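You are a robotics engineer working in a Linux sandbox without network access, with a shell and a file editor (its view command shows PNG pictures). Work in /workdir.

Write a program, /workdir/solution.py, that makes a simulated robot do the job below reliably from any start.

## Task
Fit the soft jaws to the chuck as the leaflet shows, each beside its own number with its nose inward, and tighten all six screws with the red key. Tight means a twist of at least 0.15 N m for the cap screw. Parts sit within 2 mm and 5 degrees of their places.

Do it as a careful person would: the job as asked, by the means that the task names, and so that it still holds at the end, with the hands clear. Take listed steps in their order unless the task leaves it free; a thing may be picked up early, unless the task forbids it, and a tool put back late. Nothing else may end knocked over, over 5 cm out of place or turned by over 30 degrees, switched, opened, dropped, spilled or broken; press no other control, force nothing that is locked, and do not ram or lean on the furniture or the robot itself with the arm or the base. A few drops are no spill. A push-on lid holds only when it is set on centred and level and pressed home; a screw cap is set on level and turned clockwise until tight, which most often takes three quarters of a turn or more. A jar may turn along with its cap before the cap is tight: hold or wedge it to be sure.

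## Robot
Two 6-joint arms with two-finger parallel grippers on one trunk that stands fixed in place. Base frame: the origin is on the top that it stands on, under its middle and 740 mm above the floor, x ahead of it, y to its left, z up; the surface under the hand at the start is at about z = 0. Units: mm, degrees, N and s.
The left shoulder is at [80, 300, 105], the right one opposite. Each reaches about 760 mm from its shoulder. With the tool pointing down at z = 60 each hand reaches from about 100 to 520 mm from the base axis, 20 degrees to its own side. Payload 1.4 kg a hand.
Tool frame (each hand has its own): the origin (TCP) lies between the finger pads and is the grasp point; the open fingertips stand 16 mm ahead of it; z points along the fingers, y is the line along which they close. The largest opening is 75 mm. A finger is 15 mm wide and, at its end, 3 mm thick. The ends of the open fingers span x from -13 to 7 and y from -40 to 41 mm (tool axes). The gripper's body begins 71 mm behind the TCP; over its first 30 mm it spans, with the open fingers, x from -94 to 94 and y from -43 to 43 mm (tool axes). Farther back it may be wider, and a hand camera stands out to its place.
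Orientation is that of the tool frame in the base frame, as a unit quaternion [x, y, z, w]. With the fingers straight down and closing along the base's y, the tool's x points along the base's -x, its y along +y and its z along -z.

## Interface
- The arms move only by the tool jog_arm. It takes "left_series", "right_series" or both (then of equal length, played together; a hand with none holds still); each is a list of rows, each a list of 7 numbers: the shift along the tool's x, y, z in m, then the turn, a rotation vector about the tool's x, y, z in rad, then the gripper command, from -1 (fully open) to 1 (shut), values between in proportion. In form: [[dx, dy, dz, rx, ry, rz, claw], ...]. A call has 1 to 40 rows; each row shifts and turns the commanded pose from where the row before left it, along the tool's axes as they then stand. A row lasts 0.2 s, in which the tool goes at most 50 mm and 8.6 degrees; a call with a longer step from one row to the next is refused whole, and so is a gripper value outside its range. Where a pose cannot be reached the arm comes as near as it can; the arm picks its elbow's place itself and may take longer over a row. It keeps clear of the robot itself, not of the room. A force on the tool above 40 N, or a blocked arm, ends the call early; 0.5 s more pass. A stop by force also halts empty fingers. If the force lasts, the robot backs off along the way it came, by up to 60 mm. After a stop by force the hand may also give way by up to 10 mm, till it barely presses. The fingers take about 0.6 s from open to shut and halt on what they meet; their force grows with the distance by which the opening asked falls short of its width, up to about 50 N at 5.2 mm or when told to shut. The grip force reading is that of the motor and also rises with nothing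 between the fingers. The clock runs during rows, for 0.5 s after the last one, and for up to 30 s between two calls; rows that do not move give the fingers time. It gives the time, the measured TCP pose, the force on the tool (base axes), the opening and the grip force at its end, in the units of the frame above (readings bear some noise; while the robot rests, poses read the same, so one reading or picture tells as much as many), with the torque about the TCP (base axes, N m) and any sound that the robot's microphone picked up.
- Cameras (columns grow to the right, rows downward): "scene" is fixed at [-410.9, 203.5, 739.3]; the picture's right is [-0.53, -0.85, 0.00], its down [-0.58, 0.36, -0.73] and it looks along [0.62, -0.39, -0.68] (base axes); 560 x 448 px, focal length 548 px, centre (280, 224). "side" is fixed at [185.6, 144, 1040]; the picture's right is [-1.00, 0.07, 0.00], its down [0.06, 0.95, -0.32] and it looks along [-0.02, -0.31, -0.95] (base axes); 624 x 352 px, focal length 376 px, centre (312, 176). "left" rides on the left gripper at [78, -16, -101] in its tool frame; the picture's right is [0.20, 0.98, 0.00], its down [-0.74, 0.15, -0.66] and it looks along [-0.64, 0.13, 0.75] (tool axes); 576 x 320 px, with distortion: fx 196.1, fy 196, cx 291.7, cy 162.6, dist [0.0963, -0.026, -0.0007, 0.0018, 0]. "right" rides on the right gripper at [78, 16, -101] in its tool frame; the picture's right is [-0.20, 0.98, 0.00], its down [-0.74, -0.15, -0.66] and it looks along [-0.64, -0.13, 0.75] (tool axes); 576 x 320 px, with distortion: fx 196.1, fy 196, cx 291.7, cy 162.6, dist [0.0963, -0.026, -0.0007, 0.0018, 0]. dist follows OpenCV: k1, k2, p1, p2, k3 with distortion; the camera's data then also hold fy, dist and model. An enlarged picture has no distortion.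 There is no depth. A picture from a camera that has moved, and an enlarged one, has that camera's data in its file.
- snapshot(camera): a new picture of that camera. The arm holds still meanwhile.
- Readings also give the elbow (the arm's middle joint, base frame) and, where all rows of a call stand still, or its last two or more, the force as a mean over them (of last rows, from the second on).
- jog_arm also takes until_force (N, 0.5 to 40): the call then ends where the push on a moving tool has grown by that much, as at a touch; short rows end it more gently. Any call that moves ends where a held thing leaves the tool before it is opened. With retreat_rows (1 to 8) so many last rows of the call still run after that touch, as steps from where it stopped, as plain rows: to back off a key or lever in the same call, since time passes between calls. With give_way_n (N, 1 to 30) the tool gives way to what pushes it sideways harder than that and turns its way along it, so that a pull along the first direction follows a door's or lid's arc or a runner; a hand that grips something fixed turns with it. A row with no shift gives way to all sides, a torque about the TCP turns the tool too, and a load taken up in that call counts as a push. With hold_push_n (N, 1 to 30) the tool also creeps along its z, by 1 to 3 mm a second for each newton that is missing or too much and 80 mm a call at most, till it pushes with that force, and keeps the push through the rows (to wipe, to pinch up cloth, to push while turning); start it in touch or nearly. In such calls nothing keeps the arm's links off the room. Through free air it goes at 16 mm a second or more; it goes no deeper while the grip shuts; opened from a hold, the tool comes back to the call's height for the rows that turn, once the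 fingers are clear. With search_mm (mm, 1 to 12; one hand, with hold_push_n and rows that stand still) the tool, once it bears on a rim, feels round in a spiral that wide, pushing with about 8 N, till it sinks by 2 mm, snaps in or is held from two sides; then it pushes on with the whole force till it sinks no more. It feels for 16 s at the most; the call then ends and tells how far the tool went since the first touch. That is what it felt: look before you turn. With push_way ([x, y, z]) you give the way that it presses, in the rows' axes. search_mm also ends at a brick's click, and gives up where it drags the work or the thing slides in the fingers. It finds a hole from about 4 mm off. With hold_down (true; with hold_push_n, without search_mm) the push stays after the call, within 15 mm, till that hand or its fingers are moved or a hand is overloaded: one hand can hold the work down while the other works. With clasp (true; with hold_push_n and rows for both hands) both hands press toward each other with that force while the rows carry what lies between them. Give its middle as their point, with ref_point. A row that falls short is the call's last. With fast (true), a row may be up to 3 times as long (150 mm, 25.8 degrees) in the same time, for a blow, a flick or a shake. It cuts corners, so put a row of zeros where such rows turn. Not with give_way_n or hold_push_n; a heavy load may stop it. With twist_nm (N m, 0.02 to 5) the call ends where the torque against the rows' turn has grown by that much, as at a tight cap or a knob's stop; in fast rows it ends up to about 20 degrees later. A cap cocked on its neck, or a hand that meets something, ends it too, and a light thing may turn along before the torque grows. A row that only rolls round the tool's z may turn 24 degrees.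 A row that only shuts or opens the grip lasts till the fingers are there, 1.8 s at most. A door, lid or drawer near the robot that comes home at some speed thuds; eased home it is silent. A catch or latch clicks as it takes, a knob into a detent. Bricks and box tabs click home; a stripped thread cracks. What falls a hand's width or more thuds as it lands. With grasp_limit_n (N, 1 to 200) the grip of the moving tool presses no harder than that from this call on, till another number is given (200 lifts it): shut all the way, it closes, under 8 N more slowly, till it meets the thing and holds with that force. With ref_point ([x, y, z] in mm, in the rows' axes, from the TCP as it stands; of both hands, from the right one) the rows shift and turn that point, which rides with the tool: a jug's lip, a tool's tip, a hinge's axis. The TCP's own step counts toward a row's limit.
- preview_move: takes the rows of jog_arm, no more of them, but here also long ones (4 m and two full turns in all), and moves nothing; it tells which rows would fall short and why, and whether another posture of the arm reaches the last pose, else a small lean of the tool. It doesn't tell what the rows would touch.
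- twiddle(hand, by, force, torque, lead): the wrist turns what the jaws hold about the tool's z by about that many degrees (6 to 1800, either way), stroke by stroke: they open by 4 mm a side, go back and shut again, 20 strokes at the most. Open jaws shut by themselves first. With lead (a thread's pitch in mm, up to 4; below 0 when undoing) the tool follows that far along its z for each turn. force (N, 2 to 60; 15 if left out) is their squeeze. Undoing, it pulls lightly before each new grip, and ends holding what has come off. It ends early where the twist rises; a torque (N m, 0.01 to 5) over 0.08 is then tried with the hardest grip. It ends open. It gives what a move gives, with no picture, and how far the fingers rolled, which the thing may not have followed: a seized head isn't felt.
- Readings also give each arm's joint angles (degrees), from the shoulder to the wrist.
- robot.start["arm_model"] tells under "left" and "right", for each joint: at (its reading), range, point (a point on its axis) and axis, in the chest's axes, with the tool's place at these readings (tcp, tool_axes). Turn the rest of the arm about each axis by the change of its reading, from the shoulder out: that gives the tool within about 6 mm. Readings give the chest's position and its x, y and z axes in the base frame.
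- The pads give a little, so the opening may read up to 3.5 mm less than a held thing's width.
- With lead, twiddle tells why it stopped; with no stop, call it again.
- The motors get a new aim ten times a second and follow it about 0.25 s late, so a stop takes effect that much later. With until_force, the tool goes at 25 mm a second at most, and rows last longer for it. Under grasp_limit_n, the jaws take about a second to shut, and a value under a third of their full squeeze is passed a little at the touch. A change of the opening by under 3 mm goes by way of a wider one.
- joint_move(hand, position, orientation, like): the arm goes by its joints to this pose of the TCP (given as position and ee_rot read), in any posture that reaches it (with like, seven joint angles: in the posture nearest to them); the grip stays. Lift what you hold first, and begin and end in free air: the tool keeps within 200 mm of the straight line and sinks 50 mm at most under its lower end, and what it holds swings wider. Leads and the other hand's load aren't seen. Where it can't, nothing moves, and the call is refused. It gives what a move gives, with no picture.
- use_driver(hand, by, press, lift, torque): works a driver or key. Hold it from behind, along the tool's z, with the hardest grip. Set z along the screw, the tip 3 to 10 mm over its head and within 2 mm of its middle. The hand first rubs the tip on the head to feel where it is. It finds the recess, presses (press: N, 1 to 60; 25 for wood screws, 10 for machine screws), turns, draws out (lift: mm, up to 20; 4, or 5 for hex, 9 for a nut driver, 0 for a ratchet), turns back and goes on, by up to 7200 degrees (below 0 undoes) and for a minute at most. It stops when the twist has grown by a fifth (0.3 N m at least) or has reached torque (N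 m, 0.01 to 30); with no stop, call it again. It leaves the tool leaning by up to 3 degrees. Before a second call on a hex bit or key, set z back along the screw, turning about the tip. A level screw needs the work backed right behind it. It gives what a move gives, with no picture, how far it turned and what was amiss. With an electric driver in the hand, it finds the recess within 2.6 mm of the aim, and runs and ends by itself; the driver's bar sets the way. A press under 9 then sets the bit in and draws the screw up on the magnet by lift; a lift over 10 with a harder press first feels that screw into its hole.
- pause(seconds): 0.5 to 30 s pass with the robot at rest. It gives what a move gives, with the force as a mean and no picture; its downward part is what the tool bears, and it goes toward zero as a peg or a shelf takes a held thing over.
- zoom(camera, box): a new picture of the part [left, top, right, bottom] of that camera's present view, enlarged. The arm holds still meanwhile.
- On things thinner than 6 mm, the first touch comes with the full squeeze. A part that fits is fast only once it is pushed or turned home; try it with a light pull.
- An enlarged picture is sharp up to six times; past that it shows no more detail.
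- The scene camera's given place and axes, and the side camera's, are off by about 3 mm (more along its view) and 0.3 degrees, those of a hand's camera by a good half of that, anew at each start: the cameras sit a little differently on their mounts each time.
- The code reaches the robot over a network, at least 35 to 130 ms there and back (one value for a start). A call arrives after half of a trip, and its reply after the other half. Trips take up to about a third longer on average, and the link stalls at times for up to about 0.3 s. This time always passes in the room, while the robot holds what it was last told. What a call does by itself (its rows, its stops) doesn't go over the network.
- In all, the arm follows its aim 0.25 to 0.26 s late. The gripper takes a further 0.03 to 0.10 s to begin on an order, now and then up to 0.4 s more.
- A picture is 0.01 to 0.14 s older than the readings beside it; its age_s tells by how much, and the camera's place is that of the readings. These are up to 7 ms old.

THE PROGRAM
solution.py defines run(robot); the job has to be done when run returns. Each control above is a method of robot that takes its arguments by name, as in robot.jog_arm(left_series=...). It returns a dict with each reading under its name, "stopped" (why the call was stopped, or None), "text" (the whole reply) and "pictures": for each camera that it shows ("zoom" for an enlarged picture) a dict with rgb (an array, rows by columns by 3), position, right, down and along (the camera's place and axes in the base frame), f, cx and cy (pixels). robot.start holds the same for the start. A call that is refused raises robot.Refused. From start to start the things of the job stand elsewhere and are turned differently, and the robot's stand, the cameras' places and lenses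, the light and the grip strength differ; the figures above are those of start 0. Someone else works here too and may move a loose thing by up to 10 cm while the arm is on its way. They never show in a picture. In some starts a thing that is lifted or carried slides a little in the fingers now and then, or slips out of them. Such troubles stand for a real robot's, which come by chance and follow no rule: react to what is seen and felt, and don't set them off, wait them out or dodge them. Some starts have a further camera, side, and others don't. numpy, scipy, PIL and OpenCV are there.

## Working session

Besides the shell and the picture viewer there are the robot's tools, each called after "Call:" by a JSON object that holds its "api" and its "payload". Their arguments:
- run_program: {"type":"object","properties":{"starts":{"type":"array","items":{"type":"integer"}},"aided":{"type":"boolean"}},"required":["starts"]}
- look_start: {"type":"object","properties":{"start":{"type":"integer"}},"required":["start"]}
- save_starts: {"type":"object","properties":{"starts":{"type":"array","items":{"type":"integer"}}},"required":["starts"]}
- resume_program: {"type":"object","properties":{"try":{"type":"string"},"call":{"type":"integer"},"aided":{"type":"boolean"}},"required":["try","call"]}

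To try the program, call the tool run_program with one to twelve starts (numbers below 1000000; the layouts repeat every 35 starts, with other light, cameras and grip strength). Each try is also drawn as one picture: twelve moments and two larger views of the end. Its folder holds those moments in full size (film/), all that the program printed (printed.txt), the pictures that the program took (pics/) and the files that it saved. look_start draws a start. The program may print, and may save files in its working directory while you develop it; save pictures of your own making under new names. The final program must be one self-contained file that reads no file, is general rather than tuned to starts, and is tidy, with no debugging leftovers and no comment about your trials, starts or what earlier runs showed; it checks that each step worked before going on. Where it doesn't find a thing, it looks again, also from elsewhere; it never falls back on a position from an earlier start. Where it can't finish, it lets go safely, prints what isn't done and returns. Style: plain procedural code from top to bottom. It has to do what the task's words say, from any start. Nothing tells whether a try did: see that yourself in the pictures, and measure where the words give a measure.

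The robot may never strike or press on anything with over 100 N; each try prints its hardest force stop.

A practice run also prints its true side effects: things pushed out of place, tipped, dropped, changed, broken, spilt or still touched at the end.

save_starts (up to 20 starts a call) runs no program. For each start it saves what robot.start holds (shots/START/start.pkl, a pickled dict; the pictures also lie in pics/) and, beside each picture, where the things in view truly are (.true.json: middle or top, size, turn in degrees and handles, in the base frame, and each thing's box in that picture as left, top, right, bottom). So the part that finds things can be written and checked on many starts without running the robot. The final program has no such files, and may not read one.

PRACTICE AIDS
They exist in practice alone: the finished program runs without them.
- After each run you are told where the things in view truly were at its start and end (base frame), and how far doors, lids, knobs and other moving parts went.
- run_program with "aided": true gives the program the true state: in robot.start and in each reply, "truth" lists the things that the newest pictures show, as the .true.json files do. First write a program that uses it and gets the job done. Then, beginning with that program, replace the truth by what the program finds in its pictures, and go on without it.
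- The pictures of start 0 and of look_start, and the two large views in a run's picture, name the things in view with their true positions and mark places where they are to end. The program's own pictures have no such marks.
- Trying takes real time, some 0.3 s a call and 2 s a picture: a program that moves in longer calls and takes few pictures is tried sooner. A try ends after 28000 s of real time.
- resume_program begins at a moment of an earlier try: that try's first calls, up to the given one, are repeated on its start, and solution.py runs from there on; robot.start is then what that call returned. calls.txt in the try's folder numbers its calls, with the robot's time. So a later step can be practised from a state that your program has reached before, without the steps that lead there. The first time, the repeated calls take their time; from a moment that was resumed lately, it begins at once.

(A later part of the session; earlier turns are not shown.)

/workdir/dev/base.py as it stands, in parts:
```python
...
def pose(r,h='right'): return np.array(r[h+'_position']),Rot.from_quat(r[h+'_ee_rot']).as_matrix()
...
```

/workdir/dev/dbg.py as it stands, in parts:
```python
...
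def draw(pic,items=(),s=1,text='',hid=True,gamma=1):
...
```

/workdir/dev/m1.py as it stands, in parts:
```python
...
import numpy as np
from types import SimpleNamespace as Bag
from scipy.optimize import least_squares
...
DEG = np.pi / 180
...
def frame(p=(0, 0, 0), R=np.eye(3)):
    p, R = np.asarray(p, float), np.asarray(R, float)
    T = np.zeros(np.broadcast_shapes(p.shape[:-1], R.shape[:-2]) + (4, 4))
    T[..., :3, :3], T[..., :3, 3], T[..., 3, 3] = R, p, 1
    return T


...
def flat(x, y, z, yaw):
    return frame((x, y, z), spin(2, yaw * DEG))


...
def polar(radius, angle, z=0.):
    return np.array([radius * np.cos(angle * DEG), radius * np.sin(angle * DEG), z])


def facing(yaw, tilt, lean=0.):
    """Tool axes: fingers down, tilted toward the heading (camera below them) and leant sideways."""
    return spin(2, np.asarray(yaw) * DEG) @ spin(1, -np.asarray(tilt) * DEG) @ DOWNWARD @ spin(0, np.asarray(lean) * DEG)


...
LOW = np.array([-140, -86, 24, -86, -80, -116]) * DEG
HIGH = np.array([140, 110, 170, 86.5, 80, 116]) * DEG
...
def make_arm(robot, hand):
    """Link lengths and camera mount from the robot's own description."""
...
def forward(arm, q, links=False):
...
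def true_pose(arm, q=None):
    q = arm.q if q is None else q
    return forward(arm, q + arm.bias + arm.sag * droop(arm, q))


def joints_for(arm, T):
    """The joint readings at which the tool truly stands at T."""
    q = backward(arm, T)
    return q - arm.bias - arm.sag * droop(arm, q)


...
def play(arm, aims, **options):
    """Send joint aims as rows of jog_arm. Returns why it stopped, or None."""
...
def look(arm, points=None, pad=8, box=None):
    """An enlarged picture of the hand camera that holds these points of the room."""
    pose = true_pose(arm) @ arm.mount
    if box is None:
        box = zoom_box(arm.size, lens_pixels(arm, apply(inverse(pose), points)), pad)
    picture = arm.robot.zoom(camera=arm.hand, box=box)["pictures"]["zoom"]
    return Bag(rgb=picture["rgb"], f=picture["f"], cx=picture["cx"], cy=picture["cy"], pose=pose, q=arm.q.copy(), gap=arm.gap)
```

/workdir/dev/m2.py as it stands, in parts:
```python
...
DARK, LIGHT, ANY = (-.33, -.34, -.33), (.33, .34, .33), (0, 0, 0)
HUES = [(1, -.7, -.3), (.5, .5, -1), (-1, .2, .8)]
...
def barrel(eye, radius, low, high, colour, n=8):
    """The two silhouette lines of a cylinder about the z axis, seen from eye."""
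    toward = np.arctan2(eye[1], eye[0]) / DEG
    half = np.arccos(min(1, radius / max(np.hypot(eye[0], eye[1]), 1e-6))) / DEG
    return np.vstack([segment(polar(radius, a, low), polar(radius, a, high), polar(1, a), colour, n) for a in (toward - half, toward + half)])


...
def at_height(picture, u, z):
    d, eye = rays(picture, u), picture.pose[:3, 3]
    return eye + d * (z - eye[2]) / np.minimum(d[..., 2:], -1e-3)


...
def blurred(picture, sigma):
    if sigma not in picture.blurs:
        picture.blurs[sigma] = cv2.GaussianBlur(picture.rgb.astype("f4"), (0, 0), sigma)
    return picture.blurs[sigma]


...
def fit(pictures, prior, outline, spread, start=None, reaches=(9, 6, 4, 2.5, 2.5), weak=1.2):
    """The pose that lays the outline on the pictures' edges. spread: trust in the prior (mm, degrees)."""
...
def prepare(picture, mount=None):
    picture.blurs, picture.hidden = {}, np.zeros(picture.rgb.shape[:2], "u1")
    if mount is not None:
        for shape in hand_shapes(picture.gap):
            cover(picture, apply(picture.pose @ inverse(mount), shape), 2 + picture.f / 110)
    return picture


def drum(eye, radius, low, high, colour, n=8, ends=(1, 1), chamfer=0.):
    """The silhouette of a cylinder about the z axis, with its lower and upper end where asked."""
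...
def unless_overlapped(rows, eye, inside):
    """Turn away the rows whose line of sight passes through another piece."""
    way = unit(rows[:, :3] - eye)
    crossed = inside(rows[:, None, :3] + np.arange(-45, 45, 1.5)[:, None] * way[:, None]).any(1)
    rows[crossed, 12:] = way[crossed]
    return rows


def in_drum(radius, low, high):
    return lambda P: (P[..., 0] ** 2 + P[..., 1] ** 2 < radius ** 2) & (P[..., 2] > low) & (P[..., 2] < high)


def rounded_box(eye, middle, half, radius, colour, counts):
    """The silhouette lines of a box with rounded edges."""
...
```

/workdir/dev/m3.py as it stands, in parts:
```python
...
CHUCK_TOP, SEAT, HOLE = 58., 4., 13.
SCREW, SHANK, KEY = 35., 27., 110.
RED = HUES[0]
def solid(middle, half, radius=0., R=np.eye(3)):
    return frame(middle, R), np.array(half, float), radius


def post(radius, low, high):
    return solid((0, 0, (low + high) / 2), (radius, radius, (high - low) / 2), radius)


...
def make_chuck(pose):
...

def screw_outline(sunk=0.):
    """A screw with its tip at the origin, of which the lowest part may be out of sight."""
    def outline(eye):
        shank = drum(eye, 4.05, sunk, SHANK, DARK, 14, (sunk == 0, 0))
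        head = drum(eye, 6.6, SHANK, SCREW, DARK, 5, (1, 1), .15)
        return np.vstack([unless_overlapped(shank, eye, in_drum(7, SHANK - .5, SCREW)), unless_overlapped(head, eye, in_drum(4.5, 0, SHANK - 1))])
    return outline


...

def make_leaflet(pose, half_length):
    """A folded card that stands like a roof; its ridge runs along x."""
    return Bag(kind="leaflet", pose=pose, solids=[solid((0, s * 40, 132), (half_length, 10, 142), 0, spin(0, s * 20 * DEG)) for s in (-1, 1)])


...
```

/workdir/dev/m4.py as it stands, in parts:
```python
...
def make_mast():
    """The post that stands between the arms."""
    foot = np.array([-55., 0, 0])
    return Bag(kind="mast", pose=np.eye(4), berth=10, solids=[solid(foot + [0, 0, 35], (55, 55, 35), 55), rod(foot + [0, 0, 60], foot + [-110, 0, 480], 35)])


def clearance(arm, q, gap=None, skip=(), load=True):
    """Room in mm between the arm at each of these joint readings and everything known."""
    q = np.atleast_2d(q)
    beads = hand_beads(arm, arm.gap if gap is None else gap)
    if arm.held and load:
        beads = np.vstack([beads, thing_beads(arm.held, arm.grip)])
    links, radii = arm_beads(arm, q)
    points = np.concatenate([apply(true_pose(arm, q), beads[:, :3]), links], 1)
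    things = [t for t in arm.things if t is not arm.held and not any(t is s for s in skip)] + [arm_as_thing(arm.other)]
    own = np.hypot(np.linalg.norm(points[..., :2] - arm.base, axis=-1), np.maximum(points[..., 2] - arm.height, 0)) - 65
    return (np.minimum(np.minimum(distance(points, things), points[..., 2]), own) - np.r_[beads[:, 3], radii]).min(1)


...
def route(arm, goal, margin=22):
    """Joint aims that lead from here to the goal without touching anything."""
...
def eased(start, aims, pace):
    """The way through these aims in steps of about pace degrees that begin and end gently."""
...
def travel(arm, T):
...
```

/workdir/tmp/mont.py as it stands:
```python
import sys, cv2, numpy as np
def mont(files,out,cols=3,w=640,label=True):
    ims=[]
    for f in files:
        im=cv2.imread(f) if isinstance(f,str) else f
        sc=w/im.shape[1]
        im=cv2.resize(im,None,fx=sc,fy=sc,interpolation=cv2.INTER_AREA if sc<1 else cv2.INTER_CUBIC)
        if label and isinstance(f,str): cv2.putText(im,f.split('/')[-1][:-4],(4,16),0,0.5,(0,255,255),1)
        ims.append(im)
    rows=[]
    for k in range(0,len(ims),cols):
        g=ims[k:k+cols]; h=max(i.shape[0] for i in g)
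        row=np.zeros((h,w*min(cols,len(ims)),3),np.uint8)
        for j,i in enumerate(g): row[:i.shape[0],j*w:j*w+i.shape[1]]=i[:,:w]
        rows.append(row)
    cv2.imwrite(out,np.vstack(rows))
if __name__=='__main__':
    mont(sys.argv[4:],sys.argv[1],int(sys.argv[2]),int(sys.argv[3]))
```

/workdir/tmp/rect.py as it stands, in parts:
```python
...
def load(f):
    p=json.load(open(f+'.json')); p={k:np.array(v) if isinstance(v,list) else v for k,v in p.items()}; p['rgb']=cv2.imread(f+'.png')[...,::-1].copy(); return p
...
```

```bash
cd /workdir; python3 - <<'E'
s=open('dev/m3.py').read()
a=s.index('def screw_outline'); b=s.index('def make_leaflet')
s=s[:a]+'''def screw_outline(sunk, eye):
    """A screw with its tip at the origin, of which the lowest part may be out of sight."""
    shank = drum(eye, 4.05, sunk, SHANK, DARK, 14, (sunk == 0, 0))
    head = drum(eye, 6.6, SHANK, SCREW, DARK, 5, (1, 1), .15)
    return np.vstack([unless_overlapped(shank, eye, in_drum(7, SHANK - .5, SCREW)), unless_overlapped(head, eye, in_drum(4.5, 0, SHANK - 1))])


def make_screw(pose, sunk=0.):
    return Bag(kind="screw", pose=pose, outline=partial(screw_outline, sunk), solids=[post(4, 0, SHANK), post(6.5, SHANK, SCREW)])


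def key_outline(sunk, eye):
    """The key with its tip at the origin and its handle along x."""
    middle, half = np.array([0, 0, KEY - 9.7]), np.array([40, 8.8, 9.7])

    def in_handle(P):
        return (np.abs(P - middle) < half).all(-1)
    return np.vstack([unless_overlapped(rounded_box(eye, middle, half, 4.8, RED, (14, 4, 4)), eye, in_drum(7.5, 79.5, 90)),
                      unless_overlapped(drum(eye, 7, 79.5, 92, RED, 5, (1, 0), .3), eye, in_handle),
                      unless_overlapped(barrel(eye, 3.3, sunk, 79, ANY, 24), eye, lambda P: in_handle(P) | in_drum(7.5, 79.5, 92)(P))])


def make_key(pose, sunk=0.):
    return Bag(kind="key", pose=pose, outline=partial(key_outline, sunk), solids=[post(3.5, 0, 80), post(7, 80, 92), solid((0, 0, KEY - 10), (40, 9, 10))])


'''+s[b:]
open('dev/m3.py','w').write(s)
s=open('dev/m1.py').read()
s=s.replace("from types import","from functools import partial\nfrom types import")
open('dev/m1.py','w').write(s)
E
cat > dev/m5.py <<'E'
from m4 import *

# ---------------------------------------------------------------- looking round


def wide_view(arm):
    return prepare(look(arm, box=[0, 0, *arm.size]), arm.mount)


def peaks(picture, colour, sigma, least, most=12):
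    """Pixels of small patches that stand out in this colour, strongest first."""
    plane = picture.rgb.astype("f4") @ np.array(colour, "f4")
    blob = cv2.GaussianBlur(plane, (0, 0), sigma) - cv2.GaussianBlur(plane, (0, 0), 3 * sigma)
    blob[picture.hidden > 0] = 0
    width = 2 * int(2.5 * sigma) + 1
    v, u = np.nonzero((blob >= cv2.dilate(blob, np.ones((width, width)))) & (blob > least))
    order = np.argsort(-blob[v, u])[:most]
    return np.c_[u, v][order].astype(float)


def spot_chuck(picture):
    """The best place for the chuck that pairs of coloured labels suggest: (score, pose)."""
    chuck, best = make_chuck(np.eye(4)), (0., None)
    labels = [polar(62, 30 + 120 * k) for k in range(3)]
    spots = [at_height(picture, peaks(picture, HUES[k], 2.5, 14, 8), CHUCK_TOP) for k in range(3)]
    for k in range(3):
        known = labels[(k + 1) % 3] - labels[k]
        for a in spots[k]:
            for b in spots[(k + 1) % 3]:
                if abs(np.linalg.norm(b - a) / np.linalg.norm(known) - 1) < .25 and np.linalg.norm(a - picture.pose[:3, 3]) < 520:
                    yaw = (np.arctan2(*(b - a)[1::-1]) - np.arctan2(*known[1::-1])) / DEG
                    T = flat(*(a + b) / 2, yaw) @ frame(-labels[k] - known / 2)
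                    found = fit([picture], T, chuck.outline, (20, 20, 20, 4, 4, 6), reaches=(6, 4, 2.5, 2))
                    if found.count > best[0]:
                        best = found.count, found.pose
    return best


def white_foot(picture):
    """The nearest points of the table at which the large white area of the picture begins."""
    image = blurred(picture, 2.)
    white = ((image.min(2) > .72 * image.max(2)) & (image.min(2) > 150) & (picture.hidden == 0)).astype("u1")
    count, labels, stats, _ = cv2.connectedComponentsWithStats(cv2.morphologyEx(white, cv2.MORPH_OPEN, np.ones((7, 7))))
    v, u = np.nonzero(np.isin(labels, [k for k in range(1, count) if stats[k, 4] > 1500]))
    return at_height(picture, np.c_[u, v], 0)


def park(arm, heading):
    here = true_pose(arm)
    bearing = np.arctan2(*(here[:2, 3] - arm.base)[::-1]) / DEG
    radius = np.linalg.norm(here[:2, 3] - arm.base)
    base = np.r_[arm.base, 0]
    stations = [(radius - 15, bearing, max(here[2, 3], 150), 10), (170, bearing, 185, 10), (170, heading, 185, 10)]
    play(arm, eased(arm.aim, [np.clip(joints_for(arm, frame(base + polar(r, a, z), facing(a, tilt))), LOW, HIGH) for r, a, z, tilt in stations], 12))


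def lookout(arm, heading, radius=200., z=205., tilt=14.):
    return frame(np.r_[arm.base, 0] + polar(radius, heading, z), facing(heading, tilt))
E
cat > solution.py <<'E'
import sys,pickle,time; sys.path.insert(0,'/workdir/dev')
from m5 import *
np.set_printoptions(precision=2,suppress=True,linewidth=200)
def run(robot):
    A=make_arm(robot,'right'); L=make_arm(robot,'left'); A.other,L.other=L,A; A.things=L.things=[make_mast()]
    park(L,60); park(A,-40); pics=[]
    for h in (-70,-40,-10,20,50,80):
        travel(A,lookout(A,h)); p=wide_view(A); pics.append(p); print(h,spot_chuck(p)[0],A.q/DEG); p.blurs={}
    pickle.dump((pics,robot.start['truth'],A.mount),open('pics.pkl','wb'))
E
```

```text
(no output)
```

Call:
{"api": "run_program", "payload": {"starts": [0,11,21,27,8,25,19,22], "aided": true}}

```text
start 0: the program ran to its end; ended at 42 s after 15 calls; force stops 1, the hardest at 40 N; side effects: none; picture: runs/011_start0/film.png
truly, at the start (base frame, mm): soft jaw middle [39.0, -126.0, 15.0], turned -144.0 degrees; soft jaw middle [42.0, 139.0, 15.0], turned -179.0 degrees; soft jaw middle [192.0, 49.0, 15.0], turned -83.0 degrees; cap screw middle [251.0, -306.0, 18.0], turned 11.0 degrees; cap screw middle [414.0, -322.0, 24.0], turned 45.0 degrees; cap screw middle [418.0, -374.0, 18.0], turned 105.0 degrees; cap screw middle [435.0, -181.0, 18.0], turned -167.0 degrees; cap screw middle [497.0, -248.0, 18.0], turned 69.0 degrees; cap screw middle [548.0, -228.0, 18.0], turned 71.0 degrees; t-handle hex key middle [580.0, -368.0, 65.0], turned -45.0 degrees; chuck leaflet middle [458.0, 91.0, 133.0], turned -54.0 degrees
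truly, at the end (base frame, mm): soft jaw middle [39.0, -126.0, 15.0], turned -144.0 degrees; soft jaw middle [42.0, 139.0, 15.0], turned -179.0 degrees; soft jaw middle [192.0, 49.0, 15.0], turned -83.0 degrees; cap screw middle [251.0, -306.0, 18.0], turned 11.0 degrees; cap screw middle [435.0, -181.0, 18.0], turned -167.0 degrees; cap screw middle [497.0, -248.0, 18.0], turned 69.0 degrees; cap screw middle [548.0, -228.0, 18.0], turned 71.0 degrees; g clamp middle [163.0, 488.0, 13.0], turned -60.0 degrees; chuck leaflet middle [458.0, 91.0, 133.0], turned -54.0 degrees
-70 0.0 [-69.61 -15.54  98.44  82.72   0.35  -0.09]
-40 54 [-40.13 -15.39  98.85  82.77  -0.15  -0.06]
-10 59 [-10.07 -15.1   98.65  82.94   0.05  -0.25]
20 214 [ 19.35 -15.22  98.53  82.89  -0.31  -0.81]
travel stopped: stopped in row 15 (right hand): the force on the tool passed its limit at 40 N (the readings are from after the stop); the commanded pose is now the measured one
50 232 [ 49.3  -15.49  99.02  82.72  -0.61  -0.82]
80 246 [ 79.39 -15.52  98.6   82.88   0.15  -0.16]

start 11: the program ran to its end; ended at 41 s after 14 calls; force stops 0; side effects: none; picture: runs/011_start11/film.png
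truly, at the start (base frame, mm): soft jaw middle [92.0, 101.0, 15.0], turned 137.0 degrees; soft jaw middle [-73.0, 142.0, 15.0], turned -127.0 degrees; soft jaw middle [106.0, -39.0, 15.0], turned 31.0 degrees; cap screw middle [238.0, -201.0, 24.0], turned 102.0 degrees; cap screw middle [267.0, -266.0, 18.0], turned 113.0 degrees; cap screw middle [333.0, -386.0, 18.0], turned 1.0 degrees; cap screw middle [382.0, -219.0, 24.0], turned 45.0 degrees; cap screw middle [414.0, -251.0, 24.0], turned 45.0 degrees; cap screw middle [445.0, -283.0, 24.0], turned 45.0 degrees; t-handle hex key middle [544.0, -332.0, 65.0], turned -45.0 degrees; chuck leaflet middle [431.0, 55.0, 133.0], turned -41.0 degrees; g clamp middle [127.0, 523.0, 13.0], turned -60.0 degrees
truly, at the end (base frame, mm): soft jaw middle [92.0, 101.0, 15.0], turned 137.0 degrees; soft jaw middle [-73.0, 142.0, 15.0], turned -127.0 degrees; soft jaw middle [106.0, -39.0, 15.0], turned 31.0 degrees; cap screw middle [238.0, -201.0, 24.0], turned 102.0 degrees; cap screw middle [267.0, -266.0, 18.0], turned 113.0 degrees; g clamp middle [127.0, 523.0, 13.0], turned -60.0 degrees; chuck leaflet middle [427.0, 53.0, 133.0], turned -40.0 degrees
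-70 0.0 [-70.24 -15.74  98.64  82.75  -0.02  -0.36]
-40 59 [-40.25 -15.71  98.93  82.83  -0.36  -0.16]
-10 54 [-10.15 -15.88  99.27  82.66  -0.11  -0.2 ]
20 198 [ 20.28 -15.53  98.97  82.81   0.12  -0.04]
50 246 [ 49.88 -15.2   98.73  82.68   0.05  -0.2 ]
80 245 [ 79.83 -15.32  98.43  83.26   0.17  -0.06]

start 21: the program ran to its end; ended at 42 s after 14 calls; force stops 0; side effects: none; picture: runs/011_start21/film.png
truly, at the start (base frame, mm): soft jaw middle [308.0, -128.0, 15.0], turned 21.0 degrees; soft jaw middle [348.0, -23.0, 15.0], turned 174.0 degrees; soft jaw middle [251.0, -187.0, 15.0], turned 7.0 degrees; cap screw middle [215.0, -525.0, 24.0], turned 0.0 degrees; cap screw middle [182.0, -602.0, 16.0], turned 159.0 degrees; cap screw middle [60.0, -677.0, 18.0], turned 160.0 degrees; cap screw middle [332.0, -490.0, 18.0], turned -13.0 degrees; cap screw middle [330.0, -566.0, 18.0], turned -104.0 degrees; cap screw middle [374.0, -613.0, 18.0], turned 139.0 degrees; t-handle hex key middle [300.0, -720.0, 65.0], turned -90.0 degrees; g clamp middle [610.0, 180.0, 13.0], turned -105.0 degrees; chuck leaflet middle [532.0, -371.0, 133.0], turned -81.0 degrees; duct tape middle [620.0, 640.0, 24.0], turned -90.0 degrees
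truly, at the end (base frame, mm): soft jaw middle [308.0, -128.0, 15.0], turned 21.0 degrees; soft jaw middle [348.0, -23.0, 15.0], turned 174.0 degrees; soft jaw middle [251.0, -187.0, 15.0], turned 7.0 degrees; cap screw middle [215.0, -525.0, 24.0], turned 0.0 degrees; cap screw middle [182.0, -602.0, 16.0], turned 159.0 degrees; cap screw middle [60.0, -677.0, 18.0], turned 160.0 degrees; cap screw middle [332.0, -490.0, 18.0], turned -13.0 degrees; cap screw middle [330.0, -566.0, 18.0], turned -104.0 degrees; cap screw middle [374.0, -613.0, 18.0], turned 139.0 degrees
-70 72 [-69.61 -15.44  98.48  82.46   0.68  -0.23]
-40 126 [-40.14 -15.39  98.96  82.6   -0.29  -0.06]
-10 171 [-10.12 -15.15  99.04  82.52  -0.33  -0.37]
20 157 [ 20.24 -15.36  99.23  82.58   0.     0.29]
50 73 [ 49.54 -15.61  99.2   82.7   -0.45  -0.6 ]
80 59 [ 79.81 -15.24  98.5   83.11   0.17  -0.  ]

start 27: the program ran to its end; ended at 40 s after 14 calls; force stops 0; side effects: none; picture: runs/011_start27/film.png
truly, at the start (base frame, mm): soft jaw middle [165.0, -8.0, 15.0], turned 93.0 degrees; soft jaw middle [301.0, 149.0, 15.0], turned 46.0 degrees; soft jaw middle [294.0, -63.0, 15.0], turned -35.0 degrees; cap screw middle [434.0, -373.0, 18.0], turned 12.0 degrees; cap screw middle [547.0, -284.0, 5.0], turned -107.0 degrees; cap screw middle [430.0, -486.0, 18.0], turned 115.0 degrees; cap screw middle [541.0, -262.0, 5.0], turned -158.0 degrees; cap screw middle [590.0, -357.0, 24.0], turned 45.0 degrees; cap screw middle [648.0, -359.0, 18.0], turned -97.0 degrees; g clamp middle [304.0, 417.0, 13.0], turned -60.0 degrees; chuck leaflet middle [618.0, -69.0, 133.0], turned -45.0 degrees
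truly, at the end (base frame, mm): soft jaw middle [165.0, -8.0, 15.0], turned 93.0 degrees; soft jaw middle [301.0, 149.0, 15.0], turned 46.0 degrees; soft jaw middle [294.0, -63.0, 15.0], turned -35.0 degrees; cap screw middle [434.0, -373.0, 18.0], turned 12.0 degrees; cap screw middle [547.0, -284.0, 5.0], turned -107.0 degrees; cap screw middle [430.0, -486.0, 18.0], turned 115.0 degrees; cap screw middle [541.0, -262.0, 5.0], turned -158.0 degrees; cap screw middle [590.0, -357.0, 24.0], turned 45.0 degrees; cap screw middle [648.0, -359.0, 18.0], turned -97.0 degrees; g clamp middle [304.0, 417.0, 13.0], turned -60.0 degrees; duct tape middle [-14.0, 750.0, 24.0], turned -45.0 degrees
-70 0.0 [-69.7  -15.43  98.48  82.73   0.3   -0.18]
-40 81 [-40.47 -15.28  98.76  82.98  -0.54  -0.62]
-10 197 [-10.21 -15.43  98.97  82.87  -0.33  -0.34]
20 208 [ 20.1  -15.49  98.6   82.97  -0.24  -0.18]
50 229 [ 49.85 -15.3   98.86  82.67  -0.23  -0.31]
80 47 [ 79.97 -15.47  98.26  83.4    0.28  -0.5 ]

start 8: the program ran to its end; ended at 40 s after 14 calls; force stops 0; side effects: none; picture: runs/011_start8/film.png
truly, at the start (base frame, mm): soft jaw middle [243.0, -63.0, 15.0], turned -179.0 degrees; soft jaw middle [235.0, 142.0, 15.0], turned -88.0 degrees; soft jaw middle [328.0, -6.0, 15.0], turned -5.0 degrees; cap screw middle [494.0, -349.0, 16.0], turned -41.0 degrees; cap screw middle [455.0, -414.0, 18.0], turned -165.0 degrees; cap screw middle [485.0, -517.0, 18.0], turned -62.0 degrees; cap screw middle [586.0, -221.0, 18.0], turned -146.0 degrees; cap screw middle [590.0, -357.0, 24.0], turned 45.0 degrees; cap screw middle [622.0, -389.0, 24.0], turned 45.0 degrees; g clamp middle [304.0, 417.0, 13.0], turned -60.0 degrees; chuck leaflet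 middle [691.0, -40.0, 133.0], turned -52.0 degrees
truly, at the end (base frame, mm): soft jaw middle [243.0, -63.0, 15.0], turned -179.0 degrees; soft jaw middle [235.0, 142.0, 15.0], turned -88.0 degrees; soft jaw middle [328.0, -6.0, 15.0], turned -5.0 degrees; cap screw middle [494.0, -349.0, 16.0], turned -41.0 degrees; cap screw middle [455.0, -414.0, 18.0], turned -165.0 degrees; cap screw middle [485.0, -517.0, 18.0], turned -62.0 degrees; cap screw middle [586.0, -221.0, 18.0], turned -146.0 degrees; cap screw middle [590.0, -357.0, 24.0], turned 45.0 degrees; cap screw middle [622.0, -389.0, 24.0], turned 45.0 degrees; g clamp middle [304.0, 417.0, 13.0], turned -60.0 degrees
-70 0.0 [-69.6  -15.3   98.16  82.95   0.46  -0.26]
-40 60 [-40.07 -14.92  98.38  82.99  -0.46  -0.34]
-10 173 [-10.75 -15.49  98.7   82.98  -0.48  -0.86]
20 215 [ 19.43 -15.27  98.72  82.86  -0.42  -0.72]
50 227 [ 49.94 -15.75  99.03  82.54  -0.01  -0.25]
80 90 [ 79.88 -15.45  98.54  82.93   0.46  -0.13]

start 25: the program ran to its end; ended at 43 s after 15 calls; force stops 1, the hardest at 40 N; side effects: none; picture: runs/011_start25/film.png
truly, at the start (base frame, mm): soft jaw middle [108.0, 51.0, 15.0], turned 114.0 degrees; soft jaw middle [133.0, 125.0, 15.0], turned -10.0 degrees; soft jaw middle [144.0, -51.0, 15.0], turned 122.0 degrees; cap screw middle [250.0, -382.0, 18.0], turned -48.0 degrees; cap screw middle [358.0, -362.0, 18.0], turned 107.0 degrees; cap screw middle [403.0, -395.0, 18.0], turned -146.0 degrees; cap screw middle [487.0, -246.0, 18.0], turned -59.0 degrees; cap screw middle [479.0, -371.0, 18.0], turned 97.0 degrees; cap screw middle [550.0, -245.0, 18.0], turned 151.0 degrees; t-handle hex key middle [580.0, -368.0, 65.0], turned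 -45.0 degrees; chuck leaflet middle [427.0, 73.0, 133.0], turned -49.0 degrees; g clamp middle [163.0, 488.0, 13.0], turned -60.0 degrees
truly, at the end (base frame, mm): soft jaw middle [108.0, 51.0, 15.0], turned 114.0 degrees; soft jaw middle [133.0, 125.0, 15.0], turned -10.0 degrees; soft jaw middle [144.0, -51.0, 15.0], turned 122.0 degrees; cap screw middle [250.0, -382.0, 18.0], turned -48.0 degrees; cap screw middle [358.0, -362.0, 18.0], turned 107.0 degrees; cap screw middle [403.0, -395.0, 18.0], turned -146.0 degrees; cap screw middle [487.0, -246.0, 18.0], turned -59.0 degrees; cap screw middle [479.0, -371.0, 18.0], turned 97.0 degrees; cap screw middle [550.0, -245.0, 18.0], turned 151.0 degrees; g clamp middle [163.0, 488.0, 13.0], turned -60.0 degrees; chuck leaflet middle [409.0, 59.0, 133.0], turned -44.0 degrees
-70 0.0 [-69.47 -15.27  98.27  82.53   0.32   0.05]
-40 68 [-39.81 -15.81  99.42  82.54  -0.29  -0.32]
-10 67 [ -9.46 -15.76  99.45  82.26  -0.07   0.48]
20 239 [ 20.   -14.97  98.84  82.59  -0.08  -0.17]
travel stopped: stopped in row 14 (right hand): the force on the tool passed its limit at 40 N (the readings are from after the stop); the commanded pose is now the measured one
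50 243 [ 49.93 -15.69  99.58  82.4   -0.36  -0.21]
80 237 [ 79.81 -15.99  98.92  83.18   0.2   -0.24]

start 19: the program ran to its end; ended at 40 s after 14 calls; force stops 0; side effects: none; picture: runs/011_start19/film.png
truly, at the start (base frame, mm): soft jaw middle [141.0, -20.0, 15.0], turned -37.0 degrees; soft jaw middle [0.0, 105.0, 15.0], turned -10.0 degrees; soft jaw middle [251.0, 111.0, 15.0], turned 5.0 degrees; cap screw middle [395.0, -202.0, 18.0], turned -69.0 degrees; cap screw middle [449.0, -286.0, 24.0], turned 45.0 degrees; cap screw middle [481.0, -318.0, 24.0], turned 45.0 degrees; cap screw middle [410.0, -99.0, 24.0], turned -149.0 degrees; cap screw middle [542.0, -217.0, 18.0], turned -151.0 degrees; cap screw middle [516.0, -283.0, 24.0], turned 45.0 degrees; t-handle hex key middle [615.0, -332.0, 65.0], turned -45.0 degrees; chuck leaflet middle [524.0, -9.0, 133.0], turned -47.0 degrees; g clamp middle [198.0, 523.0, 13.0], turned -60.0 degrees
truly, at the end (base frame, mm): soft jaw middle [141.0, -20.0, 15.0], turned -37.0 degrees; soft jaw middle [0.0, 105.0, 15.0], turned -10.0 degrees; soft jaw middle [251.0, 111.0, 15.0], turned 5.0 degrees; cap screw middle [395.0, -202.0, 18.0], turned -69.0 degrees; cap screw middle [449.0, -286.0, 24.0], turned 45.0 degrees; cap screw middle [481.0, -318.0, 24.0], turned 45.0 degrees; cap screw middle [410.0, -99.0, 24.0], turned -149.0 degrees; cap screw middle [542.0, -217.0, 18.0], turned -151.0 degrees; cap screw middle [516.0, -283.0, 24.0], turned 45.0 degrees; g clamp middle [198.0, 523.0, 13.0], turned -60.0 degrees
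-70 0.0 [-70.02 -15.4   98.48  82.74  -0.    -0.21]
-40 60 [-40.44 -15.59  98.98  82.82  -0.5   -0.59]
-10 77 [-10.28 -15.43  98.95  82.88  -0.24  -0.42]
20 216 [ 19.63 -15.73  99.42  82.41  -0.24  -0.66]
50 224 [ 49.98 -15.9   99.58  82.56  -0.46  -0.26]
80 244 [ 80.25 -15.7   98.98  83.     0.31   0.09]

start 22: the program ran to its end; ended at 40 s after 14 calls; force stops 0; side effects: none; picture: runs/011_start22/film.png
truly, at the start (base frame, mm): soft jaw middle [190.0, -60.0, 15.0], turned 119.0 degrees; soft jaw middle [362.0, 121.0, 15.0], turned -169.0 degrees; soft jaw middle [263.0, -172.0, 15.0], turned 56.0 degrees; cap screw middle [364.0, -420.0, 18.0], turned 66.0 degrees; cap screw middle [479.0, -408.0, 18.0], turned -32.0 degrees; cap screw middle [423.0, -421.0, 18.0], turned 179.0 degrees; cap screw middle [511.0, -236.0, 24.0], turned -112.0 degrees; cap screw middle [590.0, -357.0, 24.0], turned 45.0 degrees; cap screw middle [608.0, -275.0, 18.0], turned -130.0 degrees; g clamp middle [304.0, 417.0, 13.0], turned -60.0 degrees; t-handle hex key middle [721.0, -438.0, 65.0], turned -45.0 degrees; chuck leaflet middle [628.0, 6.0, 133.0], turned -36.0 degrees
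truly, at the end (base frame, mm): soft jaw middle [190.0, -60.0, 15.0], turned 119.0 degrees; soft jaw middle [362.0, 121.0, 15.0], turned -169.0 degrees; soft jaw middle [263.0, -172.0, 15.0], turned 56.0 degrees; cap screw middle [364.0, -420.0, 18.0], turned 66.0 degrees; cap screw middle [479.0, -408.0, 18.0], turned -32.0 degrees; cap screw middle [423.0, -421.0, 18.0], turned 179.0 degrees; cap screw middle [511.0, -236.0, 24.0], turned -112.0 degrees; cap screw middle [590.0, -357.0, 24.0], turned 45.0 degrees; cap screw middle [608.0, -275.0, 18.0], turned -130.0 degrees; g clamp middle [304.0, 417.0, 13.0], turned -60.0 degrees; duct tape middle [-14.0, 750.0, 24.0], turned -45.0 degrees
-70 0.0 [-69.64 -15.44  98.5   82.69   0.15  -0.1 ]
-40 78 [-39.98 -15.36  98.95  82.89  -0.14   0.09]
-10 205 [-10.02 -15.35  98.81  82.85  -0.44  -0.37]
20 203 [ 19.79 -15.31  98.91  82.6   -0.3   -0.23]
50 227 [ 49.8  -15.32  98.75  82.82  -0.47  -0.18]
80 42 [ 79.74 -15.36  98.47  83.27  -0.04  -0.37]
```

```bash
cd /workdir; cat > tmp/fake.py <<'E'
import sys,pickle; sys.path.insert(0,'/workdir/dev')
from dbg import *
from m5 import *
def arms(s=0):
    r=Bag(start=pickle.load(open(f'/workdir/shots/{s}/start.pkl','rb')))
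    A=make_arm(r,'right'); L=make_arm(r,'left'); A.other,L.other=L,A; A.things=L.things=[make_mast()]
    L.q=joints_for(L,frame(np.r_[L.base,0]+polar(170,60,185),facing(60,10)))
    return A,L
E
cat > tmp/v.py <<'E'
from fake import *
A,L=arms(25)
for h in (-70,-40,-10,20,50,80):
    q=joints_for(A,lookout(A,h)); print(h,clearance(A,q), [np.array(x)/DEG for x in route(A,q)]); A.q=q
    print(forward(A,q,True)[1:5])
print(L.q/DEG)
E
python3 tmp/v.py; cat runs/011_start25/calls.txt
```

```text
-70 [18.09] [array([-69.99, -15.65,  98.62,  83.03,   0.  ,   0.01])]
(array([  66.84, -318.79,  105.1 ]), array([  42.47, -251.86,  359.36]), array([ 123.16, -473.43,  448.83]), array([ 129.29, -490.27,  376.96]))
-40 [18.09] [array([-43.58,  11.95, 104.  ,  63.31, -29.78, -30.91]), array([-39.99, -15.65,  98.62,  83.03,   0.  ,   0.01])]
(array([  75.32, -312.85,  105.1 ]), array([  20.75, -267.08,  359.36]), array([ 201.41, -418.62,  448.83]), array([ 215.14, -430.13,  376.96]))
-10 [18.09] [array([-13.58,  11.95, 104.  ,  63.31, -29.78, -30.91]), array([ -9.99, -15.65,  98.62,  83.03,   0.  ,   0.01])]
(array([  79.7 , -303.47,  105.1 ]), array([   9.54, -291.11,  359.36]), array([ 241.77, -332.02,  448.83]), array([ 259.42, -335.13,  376.96]))
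20 [18.09] [array([ 16.42,  11.95, 104.  ,  63.31, -29.78, -30.91]), array([ 20.01, -15.65,  98.62,  83.03,   0.  ,   0.01])]
(array([  78.79, -293.16,  105.1 ]), array([  11.86, -317.53,  359.36]), array([ 233.43, -236.84,  448.83]), array([ 250.27, -230.71,  376.96]))
50 [18.09] [array([ 46.42,  11.95, 104.  ,  63.31, -29.78, -30.91]), array([ 50.01, -15.65,  98.62,  83.03,   0.  ,   0.01])]
(array([  72.85, -284.68,  105.1 ]), array([  27.08, -339.25,  359.36]), array([ 178.62, -158.59,  448.83]), array([ 190.13, -144.86,  376.96]))
80 [18.09] [array([61.93, 13.01, 95.05, 85.5 , 17.93, -1.21]), array([ 80.01, -15.65,  98.62,  83.03,   0.  ,   0.01])]
(array([  63.47, -280.3 ,  105.1 ]), array([  51.11, -350.46,  359.36]), array([  92.02, -118.23,  448.83]), array([  95.13, -100.58,  376.96]))
[ 60.02 -19.71 106.02  83.69   0.     0.02]
1 6.4 s jog_arm
2 11.5 s jog_arm
3 16.6 s jog_arm
4 16.7 s zoom
5 21.6 s jog_arm
6 21.8 s zoom
7 27.0 s jog_arm
8 27.1 s zoom
9 32.4 s jog_arm
10 32.5 s zoom
11 36.1 s jog_arm
12 38.3 s jog_arm
13 38.5 s zoom
14 42.4 s jog_arm
15 42.5 s zoom
```

View /workdir/runs/011_start25/film.png

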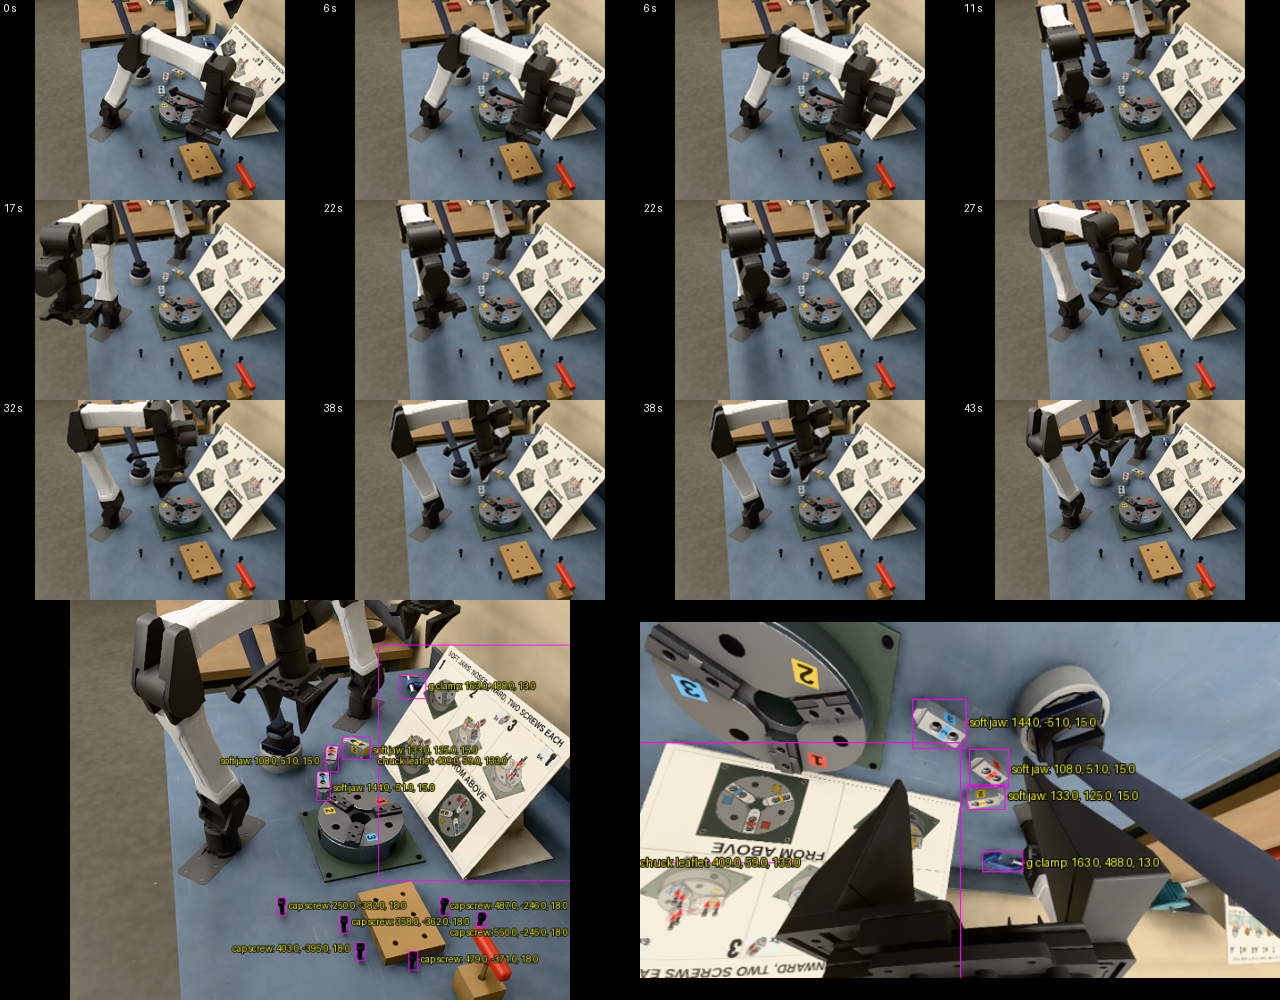

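```bash
cd /workdir; python3 - <<'E'
s=open('dev/m4.py').read()
s=s.replace("""np.maximum(points[..., 2] - arm.height, 0)) - 65
""","""np.maximum(points[..., 2] - arm.height, 0)) - 60
    own[:, len(beads):] = 200
""")
open('dev/m4.py','w').write(s)
E
cat > tmp/v.py <<'E'
from fake import *
ims=[]
for s in (0,11,21,27,8,22):
    pics,tr,mt=pickle.load(open(f'runs/011_start{s}/pics.pkl','rb'))
    for p in pics[1:]:
        sc,T=spot_chuck(p)
        im=draw(p,[(T,make_chuck(T).outline)] if sc>130 else [],text=f'{s} {sc}')
        ims.append(im)
mont(ims,'tmp/a.jpg',5,400)
E
python3 tmp/v.py
```

```text
(no output)
```

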